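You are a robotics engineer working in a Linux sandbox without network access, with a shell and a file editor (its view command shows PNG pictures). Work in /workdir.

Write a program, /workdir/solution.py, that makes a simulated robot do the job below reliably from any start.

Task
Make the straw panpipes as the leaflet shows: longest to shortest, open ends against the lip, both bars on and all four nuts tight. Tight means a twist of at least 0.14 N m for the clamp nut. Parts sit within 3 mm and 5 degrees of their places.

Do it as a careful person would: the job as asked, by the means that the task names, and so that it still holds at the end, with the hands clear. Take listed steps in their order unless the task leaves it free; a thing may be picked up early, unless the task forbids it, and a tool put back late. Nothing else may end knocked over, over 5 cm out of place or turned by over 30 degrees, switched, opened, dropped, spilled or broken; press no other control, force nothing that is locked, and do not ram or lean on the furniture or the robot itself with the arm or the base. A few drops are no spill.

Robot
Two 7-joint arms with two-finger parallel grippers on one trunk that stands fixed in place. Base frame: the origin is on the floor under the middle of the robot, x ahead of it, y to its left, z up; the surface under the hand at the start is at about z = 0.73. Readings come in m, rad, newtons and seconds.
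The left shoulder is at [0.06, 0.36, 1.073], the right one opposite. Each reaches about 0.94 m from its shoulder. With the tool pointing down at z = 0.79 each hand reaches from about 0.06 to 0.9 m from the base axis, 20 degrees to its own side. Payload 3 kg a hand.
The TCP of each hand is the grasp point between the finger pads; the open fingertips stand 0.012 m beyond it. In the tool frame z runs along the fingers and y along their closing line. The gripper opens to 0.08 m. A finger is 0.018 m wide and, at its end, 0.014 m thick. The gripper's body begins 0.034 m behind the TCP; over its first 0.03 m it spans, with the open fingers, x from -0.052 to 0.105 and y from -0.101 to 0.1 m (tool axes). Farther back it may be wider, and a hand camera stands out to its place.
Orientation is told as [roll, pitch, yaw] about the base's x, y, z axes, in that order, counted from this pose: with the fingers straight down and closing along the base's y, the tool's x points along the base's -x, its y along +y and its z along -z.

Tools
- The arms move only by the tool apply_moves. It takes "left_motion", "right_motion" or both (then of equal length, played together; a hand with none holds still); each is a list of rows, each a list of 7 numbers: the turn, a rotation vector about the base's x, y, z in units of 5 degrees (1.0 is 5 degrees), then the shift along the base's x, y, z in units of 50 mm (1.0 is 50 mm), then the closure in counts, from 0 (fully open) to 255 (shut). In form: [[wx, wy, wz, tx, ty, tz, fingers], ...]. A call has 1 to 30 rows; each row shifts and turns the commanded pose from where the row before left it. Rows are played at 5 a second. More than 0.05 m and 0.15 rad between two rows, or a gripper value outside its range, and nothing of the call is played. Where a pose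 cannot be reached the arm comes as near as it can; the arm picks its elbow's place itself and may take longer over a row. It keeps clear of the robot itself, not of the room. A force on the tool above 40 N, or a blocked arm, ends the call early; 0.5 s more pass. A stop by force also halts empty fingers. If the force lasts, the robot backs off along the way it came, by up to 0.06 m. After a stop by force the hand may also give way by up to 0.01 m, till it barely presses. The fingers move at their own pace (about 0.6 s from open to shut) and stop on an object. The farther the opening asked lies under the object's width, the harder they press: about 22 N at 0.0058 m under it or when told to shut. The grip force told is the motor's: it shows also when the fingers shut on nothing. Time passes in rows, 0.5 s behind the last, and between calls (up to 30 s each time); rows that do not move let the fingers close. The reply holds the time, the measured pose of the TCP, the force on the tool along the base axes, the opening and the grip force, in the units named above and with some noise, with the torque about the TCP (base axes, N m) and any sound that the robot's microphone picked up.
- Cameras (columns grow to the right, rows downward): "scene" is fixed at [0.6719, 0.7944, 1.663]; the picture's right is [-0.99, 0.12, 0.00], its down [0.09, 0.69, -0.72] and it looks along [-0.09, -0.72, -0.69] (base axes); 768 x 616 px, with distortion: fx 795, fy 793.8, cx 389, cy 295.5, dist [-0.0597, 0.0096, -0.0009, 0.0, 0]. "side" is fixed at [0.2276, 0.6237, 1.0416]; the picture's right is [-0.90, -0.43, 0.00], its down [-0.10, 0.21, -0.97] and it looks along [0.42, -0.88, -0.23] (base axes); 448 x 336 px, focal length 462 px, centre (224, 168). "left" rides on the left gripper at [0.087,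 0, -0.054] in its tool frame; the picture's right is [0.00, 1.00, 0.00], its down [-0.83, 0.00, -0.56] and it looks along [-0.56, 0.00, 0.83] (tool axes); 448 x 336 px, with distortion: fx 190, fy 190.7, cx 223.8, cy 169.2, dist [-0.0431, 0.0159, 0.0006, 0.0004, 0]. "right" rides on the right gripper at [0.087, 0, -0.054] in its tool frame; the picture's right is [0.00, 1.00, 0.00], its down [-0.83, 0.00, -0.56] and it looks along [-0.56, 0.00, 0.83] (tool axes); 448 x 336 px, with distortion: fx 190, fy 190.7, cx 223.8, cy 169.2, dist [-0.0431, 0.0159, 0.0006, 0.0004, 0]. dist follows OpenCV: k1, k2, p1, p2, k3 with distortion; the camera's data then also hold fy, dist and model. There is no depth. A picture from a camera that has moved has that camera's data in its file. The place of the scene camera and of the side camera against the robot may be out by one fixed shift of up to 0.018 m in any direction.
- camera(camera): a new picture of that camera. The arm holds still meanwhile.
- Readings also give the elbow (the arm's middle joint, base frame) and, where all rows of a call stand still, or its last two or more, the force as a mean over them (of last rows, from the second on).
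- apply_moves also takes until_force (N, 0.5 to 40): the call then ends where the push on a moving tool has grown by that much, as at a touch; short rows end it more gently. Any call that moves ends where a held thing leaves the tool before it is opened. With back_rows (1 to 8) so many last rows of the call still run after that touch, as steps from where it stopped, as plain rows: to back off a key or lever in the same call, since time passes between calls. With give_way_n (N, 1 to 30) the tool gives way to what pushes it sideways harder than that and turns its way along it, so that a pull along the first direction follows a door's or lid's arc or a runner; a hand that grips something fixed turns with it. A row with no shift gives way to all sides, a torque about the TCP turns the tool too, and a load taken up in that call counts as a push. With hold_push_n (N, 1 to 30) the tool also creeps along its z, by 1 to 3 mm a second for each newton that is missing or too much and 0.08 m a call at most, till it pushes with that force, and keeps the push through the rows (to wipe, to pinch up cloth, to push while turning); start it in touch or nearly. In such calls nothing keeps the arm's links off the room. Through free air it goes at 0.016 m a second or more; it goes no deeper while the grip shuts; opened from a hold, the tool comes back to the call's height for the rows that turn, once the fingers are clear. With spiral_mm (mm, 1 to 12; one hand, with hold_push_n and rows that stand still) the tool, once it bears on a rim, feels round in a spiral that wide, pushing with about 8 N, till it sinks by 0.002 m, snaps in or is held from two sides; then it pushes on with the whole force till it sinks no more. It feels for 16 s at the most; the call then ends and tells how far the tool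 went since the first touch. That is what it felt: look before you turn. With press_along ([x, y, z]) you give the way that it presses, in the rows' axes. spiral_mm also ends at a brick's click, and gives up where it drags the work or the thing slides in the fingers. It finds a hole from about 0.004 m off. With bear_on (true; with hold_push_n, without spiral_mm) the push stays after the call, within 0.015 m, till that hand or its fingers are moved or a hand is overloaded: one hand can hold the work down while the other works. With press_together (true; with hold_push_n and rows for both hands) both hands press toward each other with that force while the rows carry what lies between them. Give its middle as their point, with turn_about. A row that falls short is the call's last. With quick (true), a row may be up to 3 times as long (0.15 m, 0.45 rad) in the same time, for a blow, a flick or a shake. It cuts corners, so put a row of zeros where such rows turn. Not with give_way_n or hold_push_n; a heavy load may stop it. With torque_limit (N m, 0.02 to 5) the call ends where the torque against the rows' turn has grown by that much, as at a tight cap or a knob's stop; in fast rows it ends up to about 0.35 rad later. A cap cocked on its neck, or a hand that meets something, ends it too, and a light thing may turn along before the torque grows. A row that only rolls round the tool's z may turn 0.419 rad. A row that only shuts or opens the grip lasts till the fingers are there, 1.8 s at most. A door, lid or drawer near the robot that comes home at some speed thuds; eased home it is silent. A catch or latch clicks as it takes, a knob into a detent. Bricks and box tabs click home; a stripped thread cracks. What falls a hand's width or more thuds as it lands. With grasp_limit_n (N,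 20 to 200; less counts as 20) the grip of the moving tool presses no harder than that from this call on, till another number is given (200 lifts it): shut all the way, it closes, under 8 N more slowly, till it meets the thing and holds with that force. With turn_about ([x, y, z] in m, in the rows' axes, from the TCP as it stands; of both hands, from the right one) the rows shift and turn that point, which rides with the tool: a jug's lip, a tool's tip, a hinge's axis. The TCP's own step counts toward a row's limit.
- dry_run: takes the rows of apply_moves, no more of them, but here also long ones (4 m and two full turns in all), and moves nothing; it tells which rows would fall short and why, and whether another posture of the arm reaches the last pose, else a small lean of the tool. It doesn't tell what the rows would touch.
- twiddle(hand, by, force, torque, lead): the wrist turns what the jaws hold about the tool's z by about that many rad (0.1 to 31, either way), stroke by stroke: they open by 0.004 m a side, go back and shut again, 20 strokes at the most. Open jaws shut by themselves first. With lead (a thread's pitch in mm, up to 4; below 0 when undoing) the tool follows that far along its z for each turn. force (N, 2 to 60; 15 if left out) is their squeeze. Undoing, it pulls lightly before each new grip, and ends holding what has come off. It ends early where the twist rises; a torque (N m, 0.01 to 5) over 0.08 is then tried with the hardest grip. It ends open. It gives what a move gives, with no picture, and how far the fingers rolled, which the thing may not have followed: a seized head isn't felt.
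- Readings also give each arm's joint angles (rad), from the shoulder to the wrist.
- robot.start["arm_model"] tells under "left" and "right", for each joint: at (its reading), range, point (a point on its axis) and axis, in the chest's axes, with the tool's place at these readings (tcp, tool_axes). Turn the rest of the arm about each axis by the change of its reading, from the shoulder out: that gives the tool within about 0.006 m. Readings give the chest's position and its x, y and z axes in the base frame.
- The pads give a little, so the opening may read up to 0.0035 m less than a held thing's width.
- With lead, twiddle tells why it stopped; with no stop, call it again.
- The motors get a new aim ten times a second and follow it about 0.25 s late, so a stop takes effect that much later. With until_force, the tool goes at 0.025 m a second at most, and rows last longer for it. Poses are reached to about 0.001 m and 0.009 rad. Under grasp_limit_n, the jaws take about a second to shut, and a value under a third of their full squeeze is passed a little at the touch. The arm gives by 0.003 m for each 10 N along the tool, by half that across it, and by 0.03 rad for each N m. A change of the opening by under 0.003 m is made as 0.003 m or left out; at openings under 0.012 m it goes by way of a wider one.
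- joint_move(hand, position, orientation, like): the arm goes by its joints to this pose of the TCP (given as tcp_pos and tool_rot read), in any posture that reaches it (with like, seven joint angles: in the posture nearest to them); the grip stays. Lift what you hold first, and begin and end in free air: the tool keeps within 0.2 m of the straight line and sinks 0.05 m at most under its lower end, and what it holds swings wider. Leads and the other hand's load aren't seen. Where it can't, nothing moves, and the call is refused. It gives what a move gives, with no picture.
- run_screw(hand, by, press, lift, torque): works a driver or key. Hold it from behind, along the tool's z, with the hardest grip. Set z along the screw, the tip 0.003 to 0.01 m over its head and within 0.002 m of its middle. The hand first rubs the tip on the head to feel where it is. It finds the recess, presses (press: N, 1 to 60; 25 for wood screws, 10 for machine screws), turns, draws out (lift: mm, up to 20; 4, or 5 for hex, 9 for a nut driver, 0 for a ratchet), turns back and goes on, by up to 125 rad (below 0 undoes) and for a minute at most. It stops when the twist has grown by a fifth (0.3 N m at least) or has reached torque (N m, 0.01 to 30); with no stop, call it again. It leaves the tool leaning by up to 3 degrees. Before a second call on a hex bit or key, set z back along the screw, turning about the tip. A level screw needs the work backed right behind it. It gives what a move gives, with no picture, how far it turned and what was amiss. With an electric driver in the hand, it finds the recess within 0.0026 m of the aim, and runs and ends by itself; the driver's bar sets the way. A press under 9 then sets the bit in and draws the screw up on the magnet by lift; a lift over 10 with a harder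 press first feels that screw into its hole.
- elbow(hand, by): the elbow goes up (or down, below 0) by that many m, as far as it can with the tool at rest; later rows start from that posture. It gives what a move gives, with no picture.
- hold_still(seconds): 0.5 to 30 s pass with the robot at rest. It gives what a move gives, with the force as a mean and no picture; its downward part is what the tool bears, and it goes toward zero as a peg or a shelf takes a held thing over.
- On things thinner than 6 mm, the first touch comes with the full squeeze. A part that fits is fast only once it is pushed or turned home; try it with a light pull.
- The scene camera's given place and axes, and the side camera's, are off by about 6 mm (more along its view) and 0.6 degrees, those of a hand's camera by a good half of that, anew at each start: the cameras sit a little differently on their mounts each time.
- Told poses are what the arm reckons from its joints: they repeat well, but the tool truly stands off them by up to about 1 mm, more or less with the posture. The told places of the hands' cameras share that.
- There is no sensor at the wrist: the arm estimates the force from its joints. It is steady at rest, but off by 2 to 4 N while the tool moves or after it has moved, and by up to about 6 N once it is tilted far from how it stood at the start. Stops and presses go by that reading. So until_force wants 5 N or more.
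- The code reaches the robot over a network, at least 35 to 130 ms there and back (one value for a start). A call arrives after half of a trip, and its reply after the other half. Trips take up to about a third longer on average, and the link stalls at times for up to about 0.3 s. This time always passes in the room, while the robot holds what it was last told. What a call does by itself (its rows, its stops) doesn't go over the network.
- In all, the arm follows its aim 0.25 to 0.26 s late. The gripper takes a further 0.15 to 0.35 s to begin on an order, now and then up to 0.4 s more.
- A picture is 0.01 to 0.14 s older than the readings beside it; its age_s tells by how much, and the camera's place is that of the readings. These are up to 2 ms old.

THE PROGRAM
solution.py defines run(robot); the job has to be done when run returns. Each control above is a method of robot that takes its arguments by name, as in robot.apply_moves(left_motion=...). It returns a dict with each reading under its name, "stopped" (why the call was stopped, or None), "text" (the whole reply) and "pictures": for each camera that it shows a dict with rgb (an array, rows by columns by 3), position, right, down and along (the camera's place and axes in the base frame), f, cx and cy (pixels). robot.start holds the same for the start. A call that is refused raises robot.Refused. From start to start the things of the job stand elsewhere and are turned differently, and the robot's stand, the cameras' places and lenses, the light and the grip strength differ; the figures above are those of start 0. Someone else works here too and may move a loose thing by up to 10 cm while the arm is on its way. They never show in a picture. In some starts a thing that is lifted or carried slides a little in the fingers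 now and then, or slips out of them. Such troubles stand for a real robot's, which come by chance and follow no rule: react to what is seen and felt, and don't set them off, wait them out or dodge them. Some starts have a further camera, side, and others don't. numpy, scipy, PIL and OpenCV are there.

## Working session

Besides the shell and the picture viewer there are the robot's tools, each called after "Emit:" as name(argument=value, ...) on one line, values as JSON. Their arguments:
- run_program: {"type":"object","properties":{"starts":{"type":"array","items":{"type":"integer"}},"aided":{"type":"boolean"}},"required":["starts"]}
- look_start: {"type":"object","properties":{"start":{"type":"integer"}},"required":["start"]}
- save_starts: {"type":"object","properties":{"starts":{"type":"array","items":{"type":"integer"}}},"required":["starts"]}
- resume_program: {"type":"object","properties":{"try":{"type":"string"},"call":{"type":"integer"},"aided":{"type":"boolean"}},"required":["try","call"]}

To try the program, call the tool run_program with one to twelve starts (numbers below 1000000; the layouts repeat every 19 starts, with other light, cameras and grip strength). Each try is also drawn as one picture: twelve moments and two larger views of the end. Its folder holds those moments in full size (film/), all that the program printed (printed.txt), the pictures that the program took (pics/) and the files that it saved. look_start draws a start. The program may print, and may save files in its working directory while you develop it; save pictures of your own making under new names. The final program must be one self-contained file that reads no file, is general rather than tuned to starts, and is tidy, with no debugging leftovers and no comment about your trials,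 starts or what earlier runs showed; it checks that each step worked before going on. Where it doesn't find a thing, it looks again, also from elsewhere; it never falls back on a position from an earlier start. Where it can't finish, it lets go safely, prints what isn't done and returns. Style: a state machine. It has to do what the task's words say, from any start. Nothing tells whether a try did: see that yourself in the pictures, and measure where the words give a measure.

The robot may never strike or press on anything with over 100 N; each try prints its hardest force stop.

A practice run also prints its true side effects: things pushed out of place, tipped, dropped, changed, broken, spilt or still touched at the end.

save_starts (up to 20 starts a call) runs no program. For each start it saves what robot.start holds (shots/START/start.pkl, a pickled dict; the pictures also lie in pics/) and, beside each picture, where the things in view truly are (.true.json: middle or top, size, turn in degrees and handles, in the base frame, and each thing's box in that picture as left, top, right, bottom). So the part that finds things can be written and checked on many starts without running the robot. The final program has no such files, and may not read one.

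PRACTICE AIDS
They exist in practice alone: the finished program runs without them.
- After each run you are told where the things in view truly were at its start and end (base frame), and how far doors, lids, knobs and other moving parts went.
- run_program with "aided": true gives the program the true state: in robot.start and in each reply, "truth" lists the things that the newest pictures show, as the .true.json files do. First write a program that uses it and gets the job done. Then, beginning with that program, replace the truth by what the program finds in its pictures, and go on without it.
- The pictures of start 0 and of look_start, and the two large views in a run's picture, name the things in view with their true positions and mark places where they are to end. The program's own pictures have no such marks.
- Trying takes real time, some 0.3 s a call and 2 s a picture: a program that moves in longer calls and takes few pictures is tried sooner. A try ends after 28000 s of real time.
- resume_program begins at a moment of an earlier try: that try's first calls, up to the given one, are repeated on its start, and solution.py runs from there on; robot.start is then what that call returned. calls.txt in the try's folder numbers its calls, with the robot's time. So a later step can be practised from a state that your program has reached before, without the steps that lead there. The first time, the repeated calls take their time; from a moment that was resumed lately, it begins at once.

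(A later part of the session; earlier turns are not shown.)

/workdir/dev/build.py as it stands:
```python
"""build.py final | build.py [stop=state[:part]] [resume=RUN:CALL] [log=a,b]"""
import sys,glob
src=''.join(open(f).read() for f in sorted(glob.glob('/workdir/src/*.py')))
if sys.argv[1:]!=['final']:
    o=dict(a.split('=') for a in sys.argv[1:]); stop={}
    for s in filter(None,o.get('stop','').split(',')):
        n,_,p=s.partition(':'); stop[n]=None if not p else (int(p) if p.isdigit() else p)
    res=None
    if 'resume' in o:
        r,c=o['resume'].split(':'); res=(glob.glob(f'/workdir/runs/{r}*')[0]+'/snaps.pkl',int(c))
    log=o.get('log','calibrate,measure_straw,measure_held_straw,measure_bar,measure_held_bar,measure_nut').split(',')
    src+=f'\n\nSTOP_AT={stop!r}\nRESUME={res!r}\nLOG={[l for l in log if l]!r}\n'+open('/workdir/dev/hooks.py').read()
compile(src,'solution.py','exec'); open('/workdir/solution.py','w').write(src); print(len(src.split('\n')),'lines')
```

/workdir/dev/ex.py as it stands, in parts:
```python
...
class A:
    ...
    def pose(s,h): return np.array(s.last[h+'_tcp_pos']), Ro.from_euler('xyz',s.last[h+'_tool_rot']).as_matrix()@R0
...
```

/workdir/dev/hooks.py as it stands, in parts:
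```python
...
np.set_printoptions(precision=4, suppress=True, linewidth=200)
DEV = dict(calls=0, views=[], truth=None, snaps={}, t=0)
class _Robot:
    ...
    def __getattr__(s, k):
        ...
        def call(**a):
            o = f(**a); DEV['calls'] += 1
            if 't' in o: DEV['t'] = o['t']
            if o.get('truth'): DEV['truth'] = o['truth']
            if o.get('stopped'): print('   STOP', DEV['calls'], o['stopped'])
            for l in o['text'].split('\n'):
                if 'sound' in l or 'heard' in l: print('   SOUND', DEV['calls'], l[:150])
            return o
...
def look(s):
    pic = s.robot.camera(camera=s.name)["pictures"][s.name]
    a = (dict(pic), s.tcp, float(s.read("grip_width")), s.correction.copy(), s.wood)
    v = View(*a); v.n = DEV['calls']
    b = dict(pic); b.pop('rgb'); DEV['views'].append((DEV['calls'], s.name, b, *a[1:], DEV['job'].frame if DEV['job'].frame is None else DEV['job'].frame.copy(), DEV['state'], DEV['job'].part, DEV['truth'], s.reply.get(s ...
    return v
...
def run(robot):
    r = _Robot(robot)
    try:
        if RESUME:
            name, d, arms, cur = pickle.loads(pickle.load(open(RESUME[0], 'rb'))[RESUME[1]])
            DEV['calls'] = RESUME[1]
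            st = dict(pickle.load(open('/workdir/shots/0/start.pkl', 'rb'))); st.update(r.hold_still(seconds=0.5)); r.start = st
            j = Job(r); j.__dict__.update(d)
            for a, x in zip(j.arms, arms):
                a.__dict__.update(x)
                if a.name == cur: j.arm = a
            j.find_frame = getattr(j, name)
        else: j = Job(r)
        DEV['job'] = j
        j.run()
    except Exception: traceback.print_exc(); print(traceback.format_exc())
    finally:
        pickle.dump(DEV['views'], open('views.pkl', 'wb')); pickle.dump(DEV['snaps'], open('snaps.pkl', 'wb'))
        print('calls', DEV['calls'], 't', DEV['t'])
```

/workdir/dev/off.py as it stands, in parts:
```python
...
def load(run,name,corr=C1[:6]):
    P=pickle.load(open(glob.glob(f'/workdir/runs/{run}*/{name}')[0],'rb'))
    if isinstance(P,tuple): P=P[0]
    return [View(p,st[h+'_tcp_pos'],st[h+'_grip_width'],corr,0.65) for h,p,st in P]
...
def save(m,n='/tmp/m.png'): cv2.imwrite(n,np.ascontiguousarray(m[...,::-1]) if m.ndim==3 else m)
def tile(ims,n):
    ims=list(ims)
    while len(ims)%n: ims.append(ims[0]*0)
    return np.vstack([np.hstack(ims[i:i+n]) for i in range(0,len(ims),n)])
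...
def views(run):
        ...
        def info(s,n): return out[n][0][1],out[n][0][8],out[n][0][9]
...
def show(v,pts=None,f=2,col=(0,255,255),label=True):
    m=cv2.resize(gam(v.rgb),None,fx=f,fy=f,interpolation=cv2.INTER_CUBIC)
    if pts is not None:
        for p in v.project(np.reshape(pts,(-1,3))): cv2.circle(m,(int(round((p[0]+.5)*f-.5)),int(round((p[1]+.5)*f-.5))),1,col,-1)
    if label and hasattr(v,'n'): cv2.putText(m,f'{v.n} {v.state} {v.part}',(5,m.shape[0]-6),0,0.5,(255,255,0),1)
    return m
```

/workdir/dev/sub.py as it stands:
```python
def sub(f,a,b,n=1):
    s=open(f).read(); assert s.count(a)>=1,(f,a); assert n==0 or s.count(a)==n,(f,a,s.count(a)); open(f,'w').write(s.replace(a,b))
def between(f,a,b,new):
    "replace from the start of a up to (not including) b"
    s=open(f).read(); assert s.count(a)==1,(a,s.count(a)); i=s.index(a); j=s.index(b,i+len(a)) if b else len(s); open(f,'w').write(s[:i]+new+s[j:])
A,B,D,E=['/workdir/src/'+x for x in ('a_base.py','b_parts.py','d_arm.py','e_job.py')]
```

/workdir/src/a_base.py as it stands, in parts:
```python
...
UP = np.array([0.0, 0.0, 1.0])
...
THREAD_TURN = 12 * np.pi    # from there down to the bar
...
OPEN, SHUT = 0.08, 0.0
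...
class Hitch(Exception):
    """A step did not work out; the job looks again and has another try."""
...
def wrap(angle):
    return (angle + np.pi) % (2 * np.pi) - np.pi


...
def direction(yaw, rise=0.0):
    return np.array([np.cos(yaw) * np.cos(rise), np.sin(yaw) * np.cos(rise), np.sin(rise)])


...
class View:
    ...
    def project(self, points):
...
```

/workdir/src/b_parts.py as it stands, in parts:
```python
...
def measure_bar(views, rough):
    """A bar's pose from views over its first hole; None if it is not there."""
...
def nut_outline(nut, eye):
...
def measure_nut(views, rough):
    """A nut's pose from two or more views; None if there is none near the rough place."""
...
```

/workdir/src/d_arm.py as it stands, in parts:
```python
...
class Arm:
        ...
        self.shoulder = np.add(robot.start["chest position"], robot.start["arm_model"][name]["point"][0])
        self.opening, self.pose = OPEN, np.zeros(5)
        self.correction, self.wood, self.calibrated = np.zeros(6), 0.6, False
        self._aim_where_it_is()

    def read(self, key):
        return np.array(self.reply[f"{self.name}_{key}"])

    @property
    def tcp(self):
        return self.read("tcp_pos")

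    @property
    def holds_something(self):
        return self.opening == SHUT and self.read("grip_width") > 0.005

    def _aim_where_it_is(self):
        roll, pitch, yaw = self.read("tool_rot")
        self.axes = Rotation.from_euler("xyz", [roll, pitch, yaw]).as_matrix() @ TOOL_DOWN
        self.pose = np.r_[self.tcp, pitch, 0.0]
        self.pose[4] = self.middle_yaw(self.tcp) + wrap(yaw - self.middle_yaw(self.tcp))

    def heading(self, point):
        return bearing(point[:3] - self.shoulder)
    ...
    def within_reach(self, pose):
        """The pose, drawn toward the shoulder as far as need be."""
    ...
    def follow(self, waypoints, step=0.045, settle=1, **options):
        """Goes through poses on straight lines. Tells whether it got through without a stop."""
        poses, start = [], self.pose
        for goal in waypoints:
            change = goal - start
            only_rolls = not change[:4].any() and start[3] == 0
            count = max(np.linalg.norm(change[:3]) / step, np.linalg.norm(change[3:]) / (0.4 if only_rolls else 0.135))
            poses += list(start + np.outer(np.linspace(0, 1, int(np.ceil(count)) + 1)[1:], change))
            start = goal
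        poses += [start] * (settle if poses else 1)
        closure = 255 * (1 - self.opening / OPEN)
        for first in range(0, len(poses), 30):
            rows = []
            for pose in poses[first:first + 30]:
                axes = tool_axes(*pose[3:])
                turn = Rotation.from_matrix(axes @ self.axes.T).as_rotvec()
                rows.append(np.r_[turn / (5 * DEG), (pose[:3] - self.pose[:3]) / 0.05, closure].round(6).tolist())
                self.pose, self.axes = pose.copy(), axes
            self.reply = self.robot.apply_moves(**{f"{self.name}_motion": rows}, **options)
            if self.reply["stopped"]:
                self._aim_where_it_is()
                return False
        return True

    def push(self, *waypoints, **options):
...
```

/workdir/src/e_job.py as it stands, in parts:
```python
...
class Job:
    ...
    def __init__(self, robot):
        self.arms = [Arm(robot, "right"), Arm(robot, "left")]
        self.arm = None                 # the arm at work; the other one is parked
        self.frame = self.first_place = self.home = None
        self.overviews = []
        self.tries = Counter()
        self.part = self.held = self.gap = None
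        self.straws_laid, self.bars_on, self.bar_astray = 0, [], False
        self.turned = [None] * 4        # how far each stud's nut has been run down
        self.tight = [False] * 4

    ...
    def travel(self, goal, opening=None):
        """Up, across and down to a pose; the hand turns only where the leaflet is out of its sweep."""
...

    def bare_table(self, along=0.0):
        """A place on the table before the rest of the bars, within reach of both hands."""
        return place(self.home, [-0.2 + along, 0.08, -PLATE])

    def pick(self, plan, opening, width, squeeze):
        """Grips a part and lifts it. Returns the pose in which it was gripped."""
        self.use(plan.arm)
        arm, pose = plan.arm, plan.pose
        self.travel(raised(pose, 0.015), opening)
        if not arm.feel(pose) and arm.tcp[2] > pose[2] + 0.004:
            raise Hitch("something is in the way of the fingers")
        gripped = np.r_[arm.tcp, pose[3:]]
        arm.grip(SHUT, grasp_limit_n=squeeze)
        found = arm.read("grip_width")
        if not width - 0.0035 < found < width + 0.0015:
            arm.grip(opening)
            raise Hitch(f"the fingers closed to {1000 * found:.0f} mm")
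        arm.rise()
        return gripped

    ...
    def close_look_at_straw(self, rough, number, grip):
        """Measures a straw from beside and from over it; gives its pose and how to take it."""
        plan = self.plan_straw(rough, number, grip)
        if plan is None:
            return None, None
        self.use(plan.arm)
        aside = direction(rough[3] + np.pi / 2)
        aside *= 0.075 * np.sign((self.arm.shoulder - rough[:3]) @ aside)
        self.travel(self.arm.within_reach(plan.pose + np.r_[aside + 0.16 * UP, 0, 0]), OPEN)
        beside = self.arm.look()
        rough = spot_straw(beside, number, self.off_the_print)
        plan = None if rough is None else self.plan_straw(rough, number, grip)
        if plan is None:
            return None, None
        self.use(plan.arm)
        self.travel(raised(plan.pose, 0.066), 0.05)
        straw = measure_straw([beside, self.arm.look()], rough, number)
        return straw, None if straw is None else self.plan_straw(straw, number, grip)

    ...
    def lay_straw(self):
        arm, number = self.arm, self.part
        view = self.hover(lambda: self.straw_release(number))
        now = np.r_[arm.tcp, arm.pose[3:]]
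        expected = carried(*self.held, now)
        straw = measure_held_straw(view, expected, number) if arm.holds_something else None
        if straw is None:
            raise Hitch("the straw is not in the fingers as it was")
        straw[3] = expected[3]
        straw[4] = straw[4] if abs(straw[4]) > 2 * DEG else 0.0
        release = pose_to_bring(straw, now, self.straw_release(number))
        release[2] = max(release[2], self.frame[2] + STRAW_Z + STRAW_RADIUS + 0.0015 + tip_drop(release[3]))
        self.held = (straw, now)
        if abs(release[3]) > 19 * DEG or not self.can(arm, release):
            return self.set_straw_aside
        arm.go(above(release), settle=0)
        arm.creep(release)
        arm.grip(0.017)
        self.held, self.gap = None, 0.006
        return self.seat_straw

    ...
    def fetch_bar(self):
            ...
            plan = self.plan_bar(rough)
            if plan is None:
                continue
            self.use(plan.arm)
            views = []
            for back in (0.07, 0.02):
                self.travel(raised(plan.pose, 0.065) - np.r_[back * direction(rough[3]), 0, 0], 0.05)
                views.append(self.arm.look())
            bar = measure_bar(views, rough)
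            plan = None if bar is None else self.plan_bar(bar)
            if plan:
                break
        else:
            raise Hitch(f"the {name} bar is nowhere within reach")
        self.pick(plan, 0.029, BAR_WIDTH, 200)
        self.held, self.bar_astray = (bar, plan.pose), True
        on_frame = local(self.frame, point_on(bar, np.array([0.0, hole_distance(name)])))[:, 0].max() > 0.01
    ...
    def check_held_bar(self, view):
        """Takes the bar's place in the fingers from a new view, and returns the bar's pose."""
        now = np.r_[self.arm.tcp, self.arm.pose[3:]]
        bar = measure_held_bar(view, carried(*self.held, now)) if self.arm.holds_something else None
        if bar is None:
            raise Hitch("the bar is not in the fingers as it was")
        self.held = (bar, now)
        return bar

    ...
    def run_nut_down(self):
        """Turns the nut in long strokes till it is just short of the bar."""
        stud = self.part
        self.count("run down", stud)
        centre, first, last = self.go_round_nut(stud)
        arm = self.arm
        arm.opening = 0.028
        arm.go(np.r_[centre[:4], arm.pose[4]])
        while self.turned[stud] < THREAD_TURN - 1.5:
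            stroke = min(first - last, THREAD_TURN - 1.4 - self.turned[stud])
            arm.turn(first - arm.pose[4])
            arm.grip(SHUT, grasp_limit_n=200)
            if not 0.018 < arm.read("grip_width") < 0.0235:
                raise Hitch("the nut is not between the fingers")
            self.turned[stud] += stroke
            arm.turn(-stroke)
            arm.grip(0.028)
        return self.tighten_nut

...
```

View /tmp/m.png

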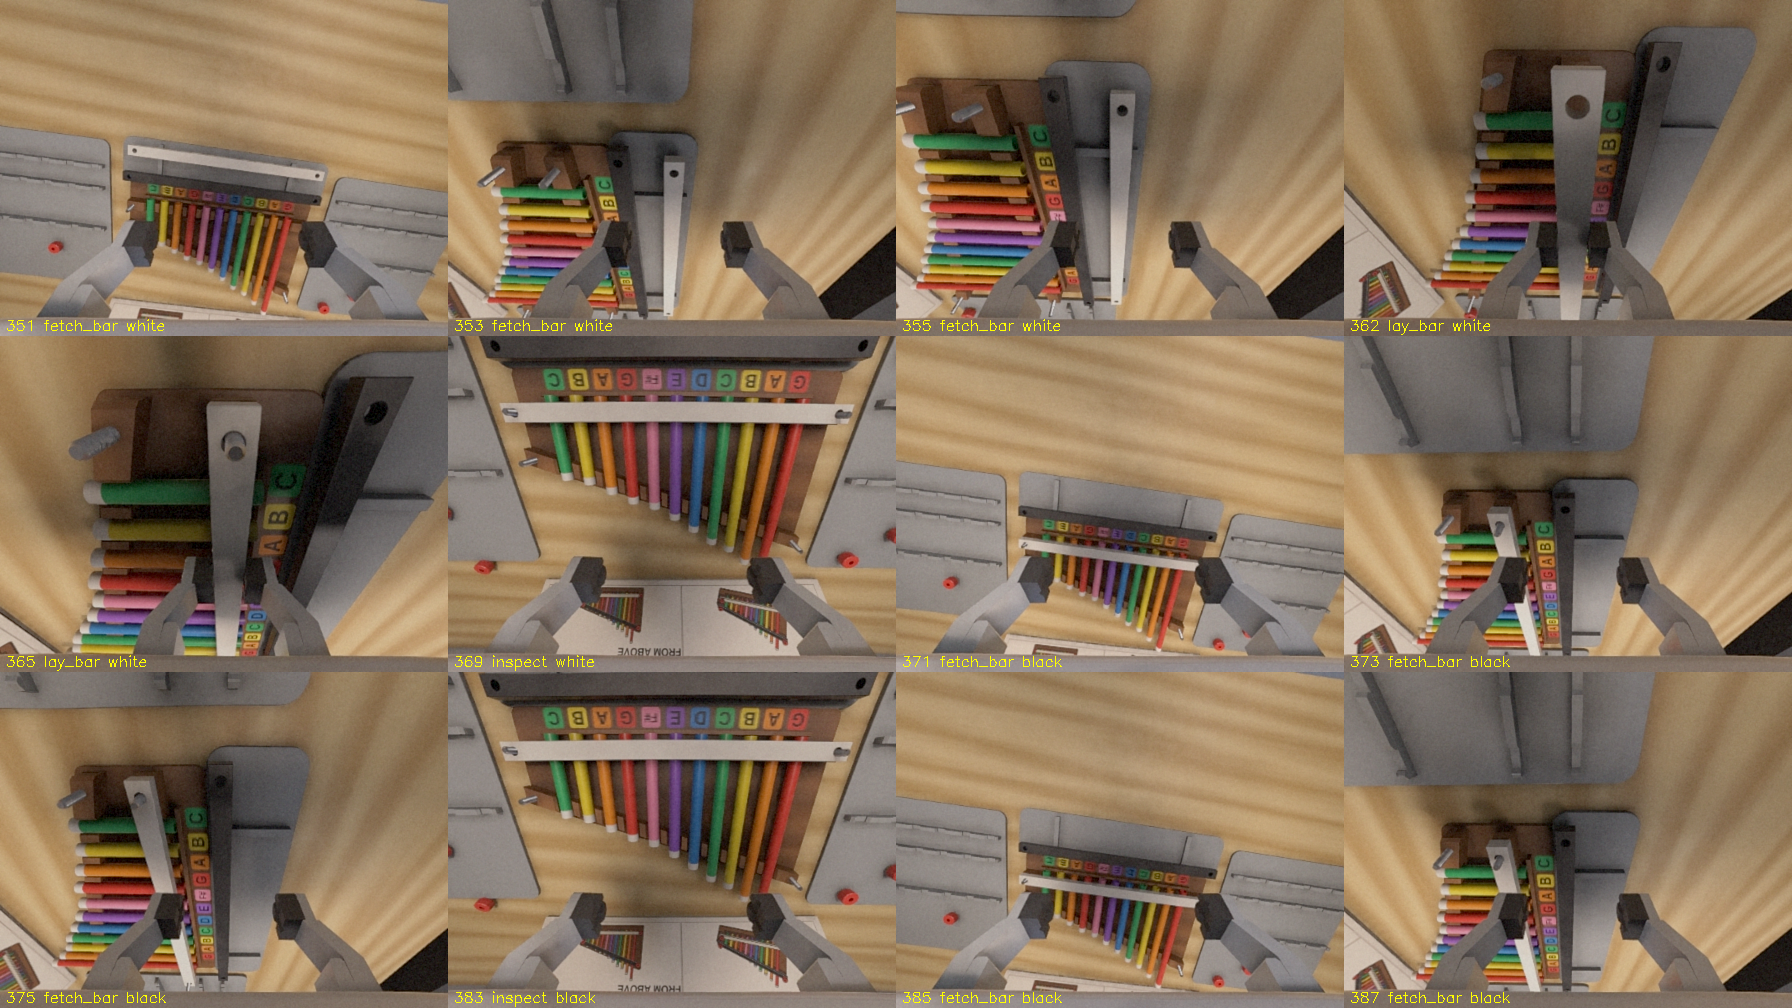

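```bash
cd /workdir; python3 - <<'EOF'
exec(open('/workdir/dev/sub.py').read())
between(E,'''            views = []
            for back in (0.07, 0.02):''','''            bar = measure_bar(views, rough)''','''            views = []
            for aside, height in ((0.06, 0.09), (0.0, 0.065)):
                shift = aside * self.toward_shoulder(rough) - 0.025 * direction(rough[3]) + height * UP
                self.travel(self.arm.within_reach(plan.pose + np.r_[shift, 0, 0]), OPEN)
                views.append(self.arm.look())
''')
between(E,'''        aside = direction(rough[3] + np.pi / 2)''','''        beside = self.arm.look()''','''        shift = 0.075 * self.toward_shoulder(rough) + 0.16 * UP
        self.travel(self.arm.within_reach(plan.pose + np.r_[shift, 0, 0]), OPEN)
''')
sub(E,'''    def bare_table(self''','''    def toward_shoulder(self, rod):
        """The level direction across a straw or bar that leads to the working arm's side of it."""
        across = direction(rod[3] + np.pi / 2)
        return across if (self.arm.shoulder - rod[:3]) @ across > 0 else -across

    def bare_table(self''')
EOF
python3 dev/build.py stop=start_nut,fetch_nut resume=021:369 log=spot_bar,measure_bar,measure_held_bar,bar_is_on
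```

```text
1669 lines
```

Emit:
resume_program(try="021_start0", call=369, aided=true)

```text
start 0: the program ran to its end; ended at 577 s after 33 calls; force stops 0; side effects: none; picture: runs/022_start0/film.png
truly, at the start (base frame, m): panpipe frame middle [0.724, -0.22, 0.752], turned -90.0 degrees; long straw pipe middle [0.652, -0.478, 0.75], turned -89.0 degrees; long straw pipe middle [0.643, 0.121, 0.75], turned -90.0 degrees; long straw pipe middle [0.631, -0.605, 0.75], turned -89.0 degrees; long straw pipe middle [0.628, 0.205, 0.75], turned -90.0 degrees; long straw pipe middle [0.619, 0.037, 0.75], turned -90.0 degrees; long straw pipe middle [0.608, -0.521, 0.749], turned -89.0 degrees; long straw pipe middle [0.604, -0.005, 0.75], turned -90.0 degrees; short straw pipe middle [0.6, 0.163, 0.75], turned -90.0 degrees; short straw pipe middle [0.592, -0.563, 0.75], turned -89.0 degrees; short straw pipe middle [0.589, 0.079, 0.75], turned -90.0 degrees; short straw pipe middle [0.583, -0.437, 0.75], turned -89.0 degrees; clamp bar middle [0.541, -0.22, 0.748], turned -88.0 degrees; clamp bar middle [0.585, -0.219, 0.748], turned -88.0 degrees; clamp nut middle [0.798, 0.025, 0.743], turned -90.0 degrees; clamp nut middle [0.824, -0.501, 0.738], turned -47.0 degrees
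truly, at the end (base frame, m): panpipe frame middle [0.678, -0.219, 0.752], turned -90.0 degrees; long straw pipe middle [0.713, -0.099, 0.748], turned -90.0 degrees; long straw pipe middle [0.701, -0.123, 0.748], turned -90.0 degrees; long straw pipe middle [0.691, -0.148, 0.748], turned -90.0 degrees; long straw pipe middle [0.685, -0.172, 0.748], turned -90.0 degrees; long straw pipe middle [0.676, -0.195, 0.748], turned -90.0 degrees; long straw pipe middle [0.668, -0.219, 0.748], turned -90.0 degrees; long straw pipe middle [0.66, -0.243, 0.748], turned -90.0 degrees; short straw pipe middle [0.657, -0.267, 0.748], turned -90.0 degrees; short straw pipe middle [0.652, -0.291, 0.748], turned 90.0 degrees; short straw pipe middle [0.646, -0.315, 0.748], turned -90.0 degrees; short straw pipe middle [0.643, -0.339, 0.748], turned -90.0 degrees; clamp bar middle [0.617, -0.22, 0.759], turned -90.0 degrees; clamp bar middle [0.712, -0.22, 0.759], turned -109.0 degrees; clamp nut middle [0.798, 0.025, 0.743], turned -90.0 degrees; clamp nut middle [0.824, -0.501, 0.738], turned -47.0 degrees
[370 t=536] fetch_bar black right [587.9, -220.1, 736.0, 4.7]
     372 spot_bar [560.6, -374.3, 753.0, 1570.8, 0.0]
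     376 measure_bar [567.5, -375.1, 751.6, 1579.1, -9.9]
[381 t=553] lay_bar black right 
     383 measure_held_bar [664.5, -365.7, 815.3, 1262.5, 13.2]
     386 measure_held_bar [661.9, -367.5, 762.2, 1248.9, 45.7]
     389 measure_held_bar [662.5, -367.4, 817.0, 1257.2, -7.3]
   STOP 391 stopped in row 8 (right hand): the force on the tool changed by as much as was asked; the commanded pose now lies on the row's line, as far along as the tool got
     392 measure_held_bar [662.0, -366.8, 762.6, 1256.7, 62.7]
     395 measure_held_bar [661.7, -368.2, 816.1, 1249.1, 2.6]
     398 measure_held_bar [661.9, -367.0, 763.8, 1243.0, 14.1]
[399 t=572] inspect black right 
     402 bar_is_on True
[402 t=577] fetch_nut 0 right [587.2, -220.1, 736.0, 0.8]
Not done: the rear left nut, the front left nut, the rear right nut, the front right nut.
calls 402 t 576.6
```

```bash
cd /workdir; python3 - <<'EOF'
exec(open('/workdir/dev/sub.py').read())
H='/workdir/dev/hooks.py'
sub(H,"snaps={}, t=0)","snaps={}, t=0, moves=[], state=None)")
sub(H,"            if o.get('stopped'):","""            j = DEV.get('job')
            if j and j.arm and k != 'camera':
                n = j.arm.name; DEV['moves'].append((DEV['calls'], DEV['state'], n, j.arm.pose.copy(), j.arm.opening, {q: o.get(n + '_' + q) for q in ('tcp_pos', 'tool_rot', 'contact_force', 'torque', 'grip_width', 'joint angles')}, o.get('stopped'), np.array(a.get(n + '_motion', [[0] * 7])).sum(0), o.get('truth')))
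            if o.get('stopped'):""")
sub(H,"print('   STOP', DEV['calls'], o['stopped'])","print('   STOP', DEV['calls'], o['stopped'][:110])")
sub(H,"pickle.dump(DEV['snaps'], open('snaps.pkl', 'wb'))","pickle.dump(DEV['snaps'], open('snaps.pkl', 'wb')); pickle.dump(DEV['moves'], open('moves.pkl', 'wb'))")
sub(D,'''    @property
    def holds_something''','''    @property
    def now(self):
        """The pose as it is measured."""
        _, pitch, yaw = self.read("tool_rot")
        return np.r_[self.tcp, pitch, self.pose[4] + wrap(yaw - self.pose[4])]

    @property
    def holds_something''')
sub(D,'''            self.reply = self.robot.apply_moves(**{f"{self.name}_motion": rows}, **options)
''','''            try:
                self.reply = self.robot.apply_moves(**{f"{self.name}_motion": rows}, **options)
            except self.robot.Refused as refusal:
                self._aim_where_it_is()
                raise Hitch(f"a move of the {self.name} hand was refused: {refusal}") from None
''')
sub(E,"now = np.r_[self.arm.tcp, self.arm.pose[3:]]","now = self.arm.now")
sub(E,"now = np.r_[arm.tcp, arm.pose[3:]]","now = arm.now")
sub(E,"gripped = np.r_[arm.tcp, pose[3:]]","gripped = arm.now")
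# first trial: stop the fast phase early
sub(E,"while self.turned[stud] < THREAD_TURN - 1.5:","while self.turned[stud] < THREAD_TURN - 1.5:")
EOF
python3 dev/build.py stop=run_nut_down resume=022:402 log=spot_nuts,measure_nut
```

```text
1682 lines
```

Emit:
resume_program(try="022_start0", call=402, aided=true)

```text
start 0: the program ran to its end; ended at 875 s after 188 calls; force stops 0; side effects: none; picture: runs/023_start0/film.png
truly, at the start (base frame, m): panpipe frame middle [0.724, -0.22, 0.752], turned -90.0 degrees; long straw pipe middle [0.652, -0.478, 0.75], turned -89.0 degrees; long straw pipe middle [0.643, 0.121, 0.75], turned -90.0 degrees; long straw pipe middle [0.631, -0.605, 0.75], turned -89.0 degrees; long straw pipe middle [0.628, 0.205, 0.75], turned -90.0 degrees; long straw pipe middle [0.619, 0.037, 0.75], turned -90.0 degrees; long straw pipe middle [0.608, -0.521, 0.749], turned -89.0 degrees; long straw pipe middle [0.604, -0.005, 0.75], turned -90.0 degrees; short straw pipe middle [0.6, 0.163, 0.75], turned -90.0 degrees; short straw pipe middle [0.592, -0.563, 0.75], turned -89.0 degrees; short straw pipe middle [0.589, 0.079, 0.75], turned -90.0 degrees; short straw pipe middle [0.583, -0.437, 0.75], turned -89.0 degrees; clamp bar middle [0.541, -0.22, 0.748], turned -88.0 degrees; clamp bar middle [0.585, -0.219, 0.748], turned -88.0 degrees; clamp nut middle [0.798, 0.025, 0.743], turned -90.0 degrees; clamp nut middle [0.824, -0.501, 0.738], turned -47.0 degrees
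truly, at the end (base frame, m): panpipe frame middle [0.678, -0.219, 0.752], turned -90.0 degrees; long straw pipe middle [0.713, -0.099, 0.748], turned -90.0 degrees; long straw pipe middle [0.701, -0.123, 0.748], turned -90.0 degrees; long straw pipe middle [0.691, -0.148, 0.748], turned -90.0 degrees; long straw pipe middle [0.684, -0.172, 0.748], turned -90.0 degrees; long straw pipe middle [0.676, -0.195, 0.748], turned -90.0 degrees; long straw pipe middle [0.667, -0.219, 0.748], turned -90.0 degrees; long straw pipe middle [0.66, -0.243, 0.748], turned -90.0 degrees; short straw pipe middle [0.657, -0.267, 0.748], turned -90.0 degrees; short straw pipe middle [0.652, -0.291, 0.748], turned 90.0 degrees; short straw pipe middle [0.646, -0.315, 0.748], turned -90.0 degrees; short straw pipe middle [0.643, -0.339, 0.748], turned -90.0 degrees; clamp bar middle [0.617, -0.22, 0.759], turned -90.0 degrees; clamp bar middle [0.712, -0.22, 0.759], turned -109.0 degrees; clamp nut middle [0.389, -0.139, 0.751], turned -13.0 degrees; clamp nut middle [0.824, -0.501, 0.738], turned -47.0 degrees
[403 t=578] fetch_nut 0 right [587.2, -220.1, 736.0, 0.8]
     405 spot_nuts ([758.5, 77.7, 743.0] [800.5, 23.7, 743.0])
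     435 measure_nut [756.2, 76.5, 742.4, 68.4, 95.4]
[441 t=633] set_nut_aside 0 left 
[444 t=641] fetch_nut 0 left [587.0, -219.2, 736.0, -4.9]
     452 measure_nut [389.3, -140.0, 736.6, 86.0, -151.7]
[458 t=663] set_nut_aside 0 left 
[461 t=671] fetch_nut 0 left [587.0, -219.2, 736.0, -4.9]
     469 measure_nut None
     472 spot_nuts ([800.1, 24.9, 743.0])
     476 measure_nut [799.5, 23.4, 746.8, 407.2, 701.5]
[481 t=701] set_nut_aside 0 left 
   STOP 483 stopped in row 13 (left hand): the force on the tool changed by as much as was asked; the commanded pose now l
[484 t=708] fetch_nut 0 left [587.0, -219.2, 736.0, -4.9]
     492 measure_nut [385.5, -139.9, 749.9, 11.8, 129.2]
[498 t=730] set_nut_aside 0 left 
   STOP 500 stopped in row 15 (left hand): the force on the tool changed by as much as was asked; the commanded pose now l
[501 t=737] fetch_nut 0 left [587.0, -219.2, 736.0, -4.9]
     509 measure_nut None
     512 spot_nuts ()
     515 spot_nuts ([732.7, -518.1, 743.0] [822.7, -500.1, 743.0])
     522 measure_nut [732.7, -518.1, 742.7, 112.8, -34.7]
[528 t=779] set_nut_aside 0 right 
   STOP 530 stopped in row 12 (right hand): the force on the tool changed by as much as was asked; the commanded pose now 
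[531 t=786] fetch_nut 0 right [587.0, -219.2, 736.0, -4.9]
     539 measure_nut [386.2, -140.4, 764.5, -16.2, 119.8]
[545 t=808] set_nut_aside 0 right 
   STOP 547 stopped in row 12 (right hand): the force on the tool changed by as much as was asked; the commanded pose now 
[548 t=814] fetch_nut 0 right [587.0, -219.2, 736.0, -4.9]
     556 measure_nut [388.1, -140.4, 764.1, -21.4, 69.1]
[562 t=835] set_nut_aside 0 right 
   STOP 564 stopped in row 12 (right hand): the force on the tool changed by as much as was asked; the commanded pose now 
[565 t=841] fetch_nut 0 right [587.0, -219.2, 736.0, -4.9]
     573 measure_nut [388.0, -140.6, 764.1, -7.3, 56.8]
[579 t=862] start_nut 0 right 
[586 t=872] check_nut 0 right 
[590 t=875] run_nut_down 0 right 
Not done: the rear left nut, the front left nut, the rear right nut, the front right nut.
calls 590 t 875.2
```

```bash
cd /workdir; cat > /tmp/a.py <<'EOF'
exec(open('/workdir/dev/off.py').read())
V=views('023'); print([(n,V.info(n)[1]) for n in V.keys])
def crop(v,p,pts=None,r=30,f=5):
    c=v.project(p).round().astype(int); m=show(v,pts,f,label=False); m=np.pad(m,((r*f,r*f),(r*f,r*f),(0,0)))
    return m[c[1]*f:(c[1]+2*r)*f,c[0]*f:(c[0]+2*r)*f]
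ims=[]
for a,b,r in ((433,435,[.7585,.0777,.743]),(450,452,[.389,-.14,.737]),(474,476,[.8,.0249,.743]),(520,522,[.7327,-.5181,.743])):
    n=measure_nut([V[a],V[b]],np.array(r)); print(n,[(t['centre'],t['tilt']) for t in V[b].truth if 'nut' in t['name']])
    for k in (a,b): ims+= [crop(V[k],n[:3]),crop(V[k],n[:3],nut_outline(n,V[k].eye)[0])]
save(tile(ims,4))
EOF
python3 /tmp/a.py
```

```text
[(405, 'fetch_nut'), (408, 'fetch_nut'), (411, 'fetch_nut'), (415, 'fetch_nut'), (419, 'fetch_nut'), (423, 'fetch_nut'), (427, 'fetch_nut'), (431, 'fetch_nut'), (435, 'fetch_nut'), (448, 'fetch_nut'), (452, 'fetch_nut'), (465, 'fetch_nut'), (469, 'fetch_nut'), (472, 'fetch_nut'), (474, 'fetch_nut'), (476, 'fetch_nut'), (488, 'fetch_nut'), (492, 'fetch_nut'), (505, 'fetch_nut'), (509, 'fetch_nut'), (512, 'fetch_nut'), (515, 'fetch_nut'), (518, 'fetch_nut'), (522, 'fetch_nut'), (535, 'fetch_nut'), (539, 'fetch_nut'), (552, 'fetch_nut'), (556, 'fetch_nut'), (569, 'fetch_nut'), (573, 'fetch_nut'), (581, 'start_nut'), (588, 'check_nut'), (590, 'check_nut')]Traceback (most recent call last):
  File "/tmp/a.py", line 8, in <module>
    n=measure_nut([V[a],V[b]],np.array(r)); print(n,[(t['centre'],t['tilt']) for t in V[b].truth if 'nut' in t['name']])
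                   ~^^^
  File "<string>", line 36, in __getitem__
KeyError: 433
```

View /tmp/m.png

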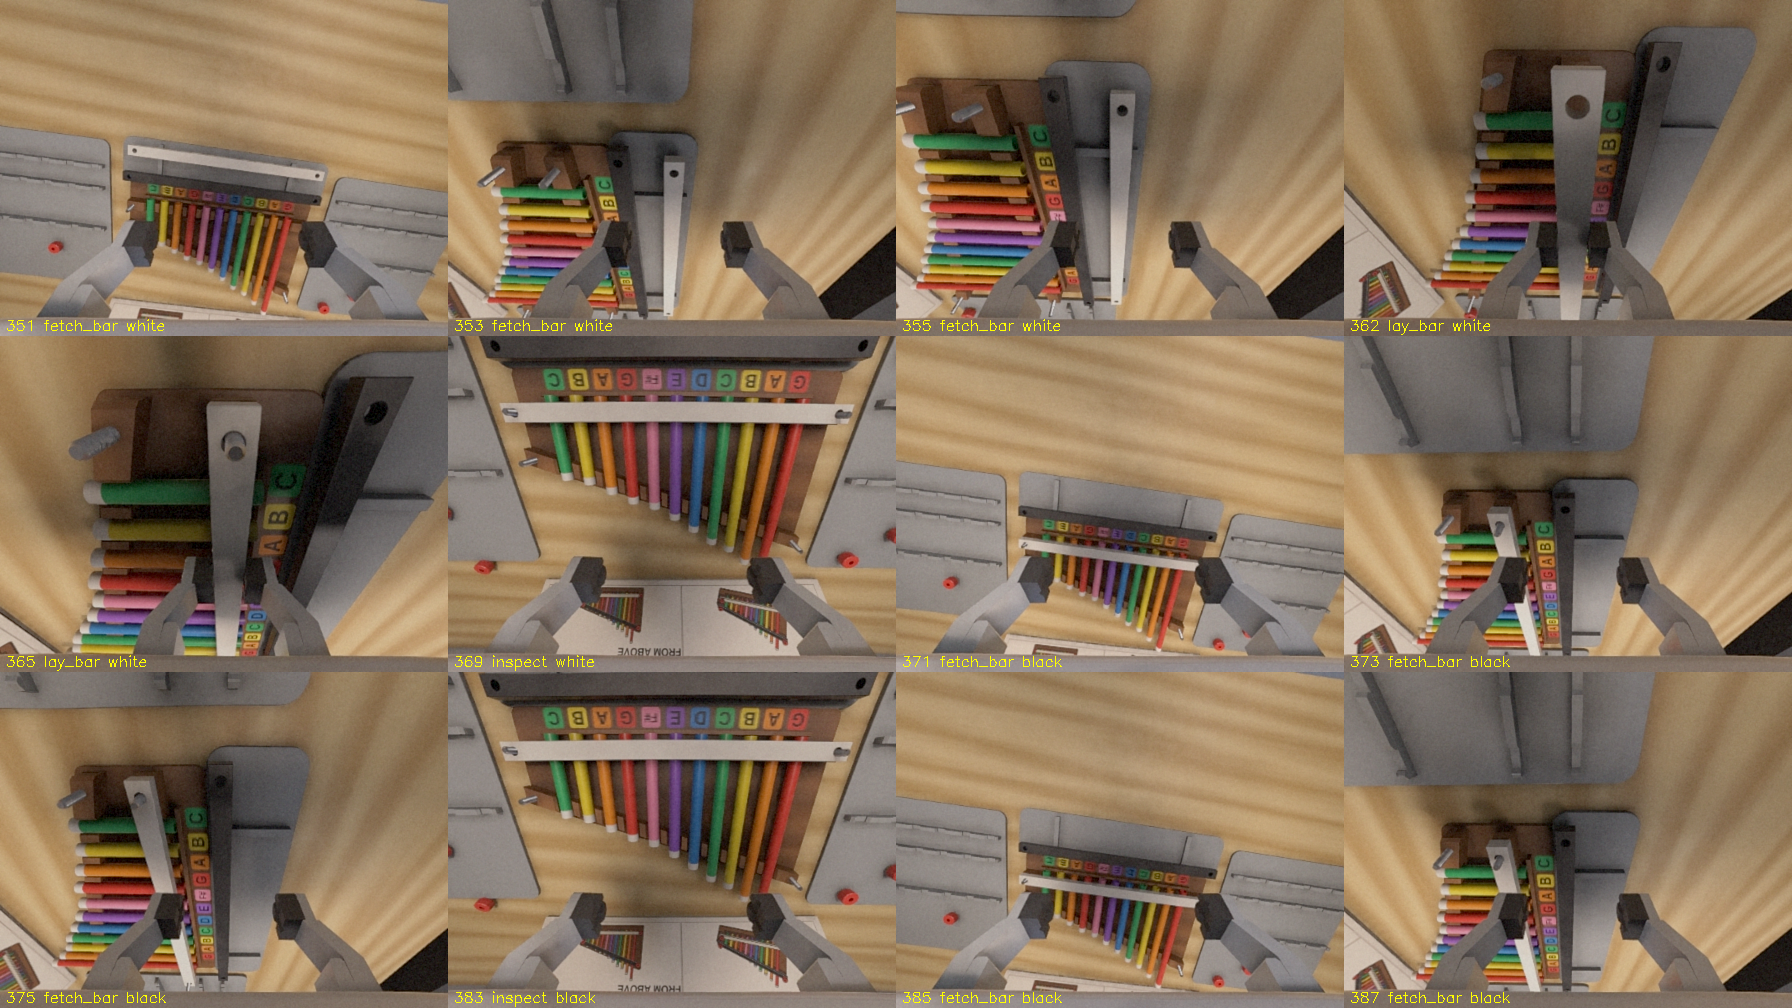

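```bash
cd /workdir; cat >> dev/off.py <<'EOF'
import os
if os.path.exists('/tmp/m.png'): os.remove('/tmp/m.png')
def crop(v,p,pts=None,r=30,f=5):
    c=v.project(p).round().astype(int); m=show(v,pts,f,label=False); m=np.pad(m,((r*f,r*f),(r*f,r*f),(0,0)))
    return m[c[1]*f:(c[1]+2*r)*f,c[0]*f:(c[0]+2*r)*f]
def moves(run): return pickle.load(open(glob.glob(f'/workdir/runs/{run}*/moves.pkl')[0],'rb'))
def pmoves(run,a,b):
    for c,st,n,p,o,r,stp,rows,tr in moves(run):
        if a<=c<=b: print(c,st,n[0],p.round(3),'err',((r['tcp_pos']-p[:3])*1000).round(1),(wrap(np.array(r['tool_rot'])-[0,p[3],p[4]])*1000).round(),'F',np.round(r['contact_force'],1),'Tz %.2f w %.1f'%(r['torque'][2],r['grip_width']*1000),'STOP' if stp else '')
EOF
sed -i '/^def crop/,+2d; s/(433,435/(431,435/; s/(450,452/(448,452/; s/(520,522/(518,522/' /tmp/a.py; echo "pmoves('023',403,452)" >> /tmp/a.py; python3 /tmp/a.py | tail -n +2
```

```text
[0.7562 0.0765 0.7424 0.0677 0.0957] [([0.798, 0.025, 0.743], 0), ([0.824, -0.501, 0.738], 12)]
[ 0.389  -0.1402  0.7362  0.0547 -0.0878] [([0.798, 0.025, 0.743], 0), ([0.824, -0.501, 0.738], 12)]
[0.8003 0.0237 0.7462 0.3636 0.7137] [([0.798, 0.025, 0.743], 0), ([0.824, -0.501, 0.738], 12)]
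[ 0.7327 -0.5181  0.7427  0.1131 -0.0345] [([0.388, -0.14, 0.751], 0), ([0.824, -0.501, 0.738], 12)]
404 fetch_nut r [0.683 0.045 0.947 0.    0.272] err [ 0.   0.7 -0.3] [ 0. -5. -1.] F [-0.4 -1.1  0.7] Tz 0.05 w 80.1 
406 fetch_nut r [ 0.42 -0.52  0.98  0.    0.  ] err [ 0.2 -0.9 -0.6] [ 3. -3.  4.] F [-0.8 -2.4  0.5] Tz 0.15 w 80.1 
407 fetch_nut l [ 0.57  -0.184  0.878  0.349  0.001] err [-0.9 -0.2  0.3] [ 5. -0.  1.] F [-0.4  1.   1.9] Tz -0.04 w 80.1 
409 fetch_nut l [ 0.595 -0.172  0.82   0.     0.786] err [-0.1 -0.1  0.4] [-2.  3. -2.] F [-0.1  1.7  1.5] Tz 0.10 w 80.1 
410 fetch_nut l [ 0.595 -0.172  0.814  0.     0.786] err [-0.   0.2 -0.6] [-2.  3. -4.] F [0.3 2.  2.9] Tz 0.04 w 80.1 
412 fetch_nut l [ 0.595 -0.172  0.82   0.     0.786] err [-0.2 -0.   0.4] [-2.  3. -4.] F [-0.1  1.7 -0.2] Tz 0.13 w 80.1 
413 fetch_nut l [ 0.595 -0.168  0.82   0.    -0.785] err [ 0.4 -0.4 -0.3] [2. 2. 1.] F [-0.8  1.1  0.3] Tz 0.00 w 80.1 
414 fetch_nut l [ 0.595 -0.168  0.814  0.    -0.785] err [ 0.1 -0.3  0.5] [2. 2. 3.] F [-0.8  0.9  2.1] Tz 0.09 w 80.1 
416 fetch_nut l [ 0.595 -0.168  0.82   0.    -0.785] err [-0.2  0.3 -0.2] [2. 2. 3.] F [-0.8  1.2  0. ] Tz 0.03 w 80.1 
417 fetch_nut l [ 0.597 -0.167  0.82   0.    -1.57 ] err [-0.3 -0.3  0. ] [5. 2. 1.] F [-1.3  2.1  0.5] Tz -0.03 w 80.1 
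418 fetch_nut l [ 0.597 -0.167  0.814  0.    -1.57 ] err [-0.2  0.6 -0.4] [3. 0. 3.] F [-1.2  1.2  1.8] Tz 0.07 w 80.1 
420 fetch_nut l [ 0.597 -0.167  0.82   0.    -1.57 ] err [-0.3  0.1  0.7] [5. 0. 3.] F [-0.8  0.9 -0.2] Tz -0.06 w 80.1 
421 fetch_nut l [ 0.59  -0.178  0.82   0.175 -2.355] err [0.1 0.2 0.5] [ 2.  0. -5.] F [-0.4  3.   1.2] Tz -0.08 w 80.1 
422 fetch_nut l [ 0.59  -0.178  0.814  0.175 -2.355] err [-0.  -0.2 -0.3] [ 2.  0. -3.] F [-0.8  2.7  3.4] Tz -0.05 w 80.1 
424 fetch_nut l [ 0.59  -0.178  0.82   0.175 -2.355] err [ 0.1  0.  -0.2] [ 2. -1. -1.] F [-0.5  2.1  1.1] Tz -0.02 w 80.1 
425 fetch_nut l [ 0.6   -0.17   0.82   0.     0.001] err [ 0.3 -0.5  0.4] [-2. -4. -3.] F [0.6 1.8 1.3] Tz 0.07 w 80.1 
426 fetch_nut l [ 0.6   -0.17   0.806  0.     0.001] err [ 0.6 -0.7 -0.3] [-2. -4. -3.] F [0.7 1.9 1.7] Tz 0.09 w 80.1 
428 fetch_nut l [ 0.6   -0.171  0.82   0.     0.001] err [-0.   0.1 -0.5] [-2. -2. -3.] F [-0.2  0.3  0.9] Tz 0.01 w 80.1 
429 fetch_nut l [0.767 0.08  0.82  0.    0.227] err [ 0.7 -0.2  0.2] [0. 3. 1.] F [0.  1.4 0.4] Tz -0.05 w 80.1 
430 fetch_nut l [0.767 0.08  0.805 0.    0.227] err [ 0.1 -0.1  0.3] [0. 3. 1.] F [-0.8  1.6  2.4] Tz 0.00 w 80.1 
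432 fetch_nut l [0.767 0.08  0.82  0.    0.227] err [-0.7  0.1 -1.2] [2. 3. 1.] F [1.  1.6 0.9] Tz 0.02 w 80.1 
433 fetch_nut l [ 0.763  0.071  0.82   0.    -0.995] err [-0.8  0.3  0.1] [-2.  2. -2.] F [-0.5  1.2  1.1] Tz 0.09 w 80.1 
434 fetch_nut l [ 0.763  0.071  0.805  0.    -0.995] err [-0.4 -0.4 -0.3] [-1.  2. -0.] F [-0.6  0.   1.3] Tz 0.18 w 80.1 
436 fetch_nut l [ 0.763  0.07   0.82   0.    -0.995] err [-0.1 -0.1  0.1] [-1.  2. -0.] F [-1.   0.9 -0.6] Tz -0.05 w 80.1 
437 fetch_nut l [ 0.756  0.076  0.82   0.    -0.386] err [ 0.6 -0.8  0.5] [-3.  0. -2.] F [0.6 1.4 0.6] Tz 0.05 w 34.7 
438 fetch_nut l [ 0.756  0.076  0.766  0.    -0.386] err [ 0.2  0.7 -0.4] [-4.  0. -3.] F [-0.1  1.3  1.8] Tz 0.05 w 34.7 
439 fetch_nut l [ 0.756  0.076  0.751  0.    -0.386] err [0.2 0.6 0. ] [-4.  0. -3.] F [-0.8  2.2  2.4] Tz 0.16 w 34.7 
440 fetch_nut l [ 0.756  0.077  0.751  0.    -0.386] err [0.  0.1 0. ] [-4.  0. -3.] F [-0.5  2.1  2.4] Tz 0.17 w 19.9 
441 fetch_nut l [ 0.756  0.077  0.82   0.    -0.386] err [ 0.2  0.1 -0.3] [-4.  0. -3.] F [-1.   1.5 -0.7] Tz 0.08 w 19.9 
442 set_nut_aside l [ 0.387 -0.14   0.82   0.     0.   ] err [-0.4  0.  -0.3] [ 0.  2. -5.] F [-1.8  1.8  0.3] Tz 0.00 w 19.9 
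443 set_nut_aside l [ 0.387 -0.14   0.748  0.     0.   ] err [ 0.2 -0.3 -0.3] [ 0.  0. -5.] F [0.4 1.2 1.5] Tz 0.20 w 19.9 
444 set_nut_aside l [ 0.387 -0.141  0.748  0.     0.   ] err [0. 0. 0.] [0. 0. 2.] F [0.3 1.1 1.2] Tz 0.12 w 33.9 
445 fetch_nut l [ 0.387 -0.141  0.82   0.     0.   ] err [-0.4  0.6 -0.7] [0. 2. 2.] F [ 1.6  1.3 -1. ] Tz -0.05 w 33.9 
446 fetch_nut l [ 0.395 -0.143  0.82   0.    -0.38 ] err [-0.5 -0.3 -0.1] [2. 0. 0.] F [ 0.   1.1 -0.3] Tz 0.03 w 79.4 
447 fetch_nut l [ 0.395 -0.143  0.799  0.    -0.38 ] err [ 0.5 -0.2  0.1] [ 2. -2.  0.] F [0.6 1.4 1.2] Tz 0.14 w 79.4 
449 fetch_nut l [ 0.396 -0.144  0.82   0.    -0.38 ] err [-0.4 -0.1 -0.6] [2. 0. 0.] F [-0.1  0.6 -1. ] Tz -0.13 w 79.4 
450 fetch_nut l [ 0.387 -0.149  0.82   0.    -1.602] err [ 0.2 -0.  -0.2] [4. 3. 0.] F [0.7 0.4 2.2] Tz 0.03 w 79.4 
451 fetch_nut l [ 0.387 -0.149  0.799  0.    -1.602] err [0.4 0.5 0.1] [4. 3. 2.] F [0.  2.  2.1] Tz 0.06 w 79.4 
```

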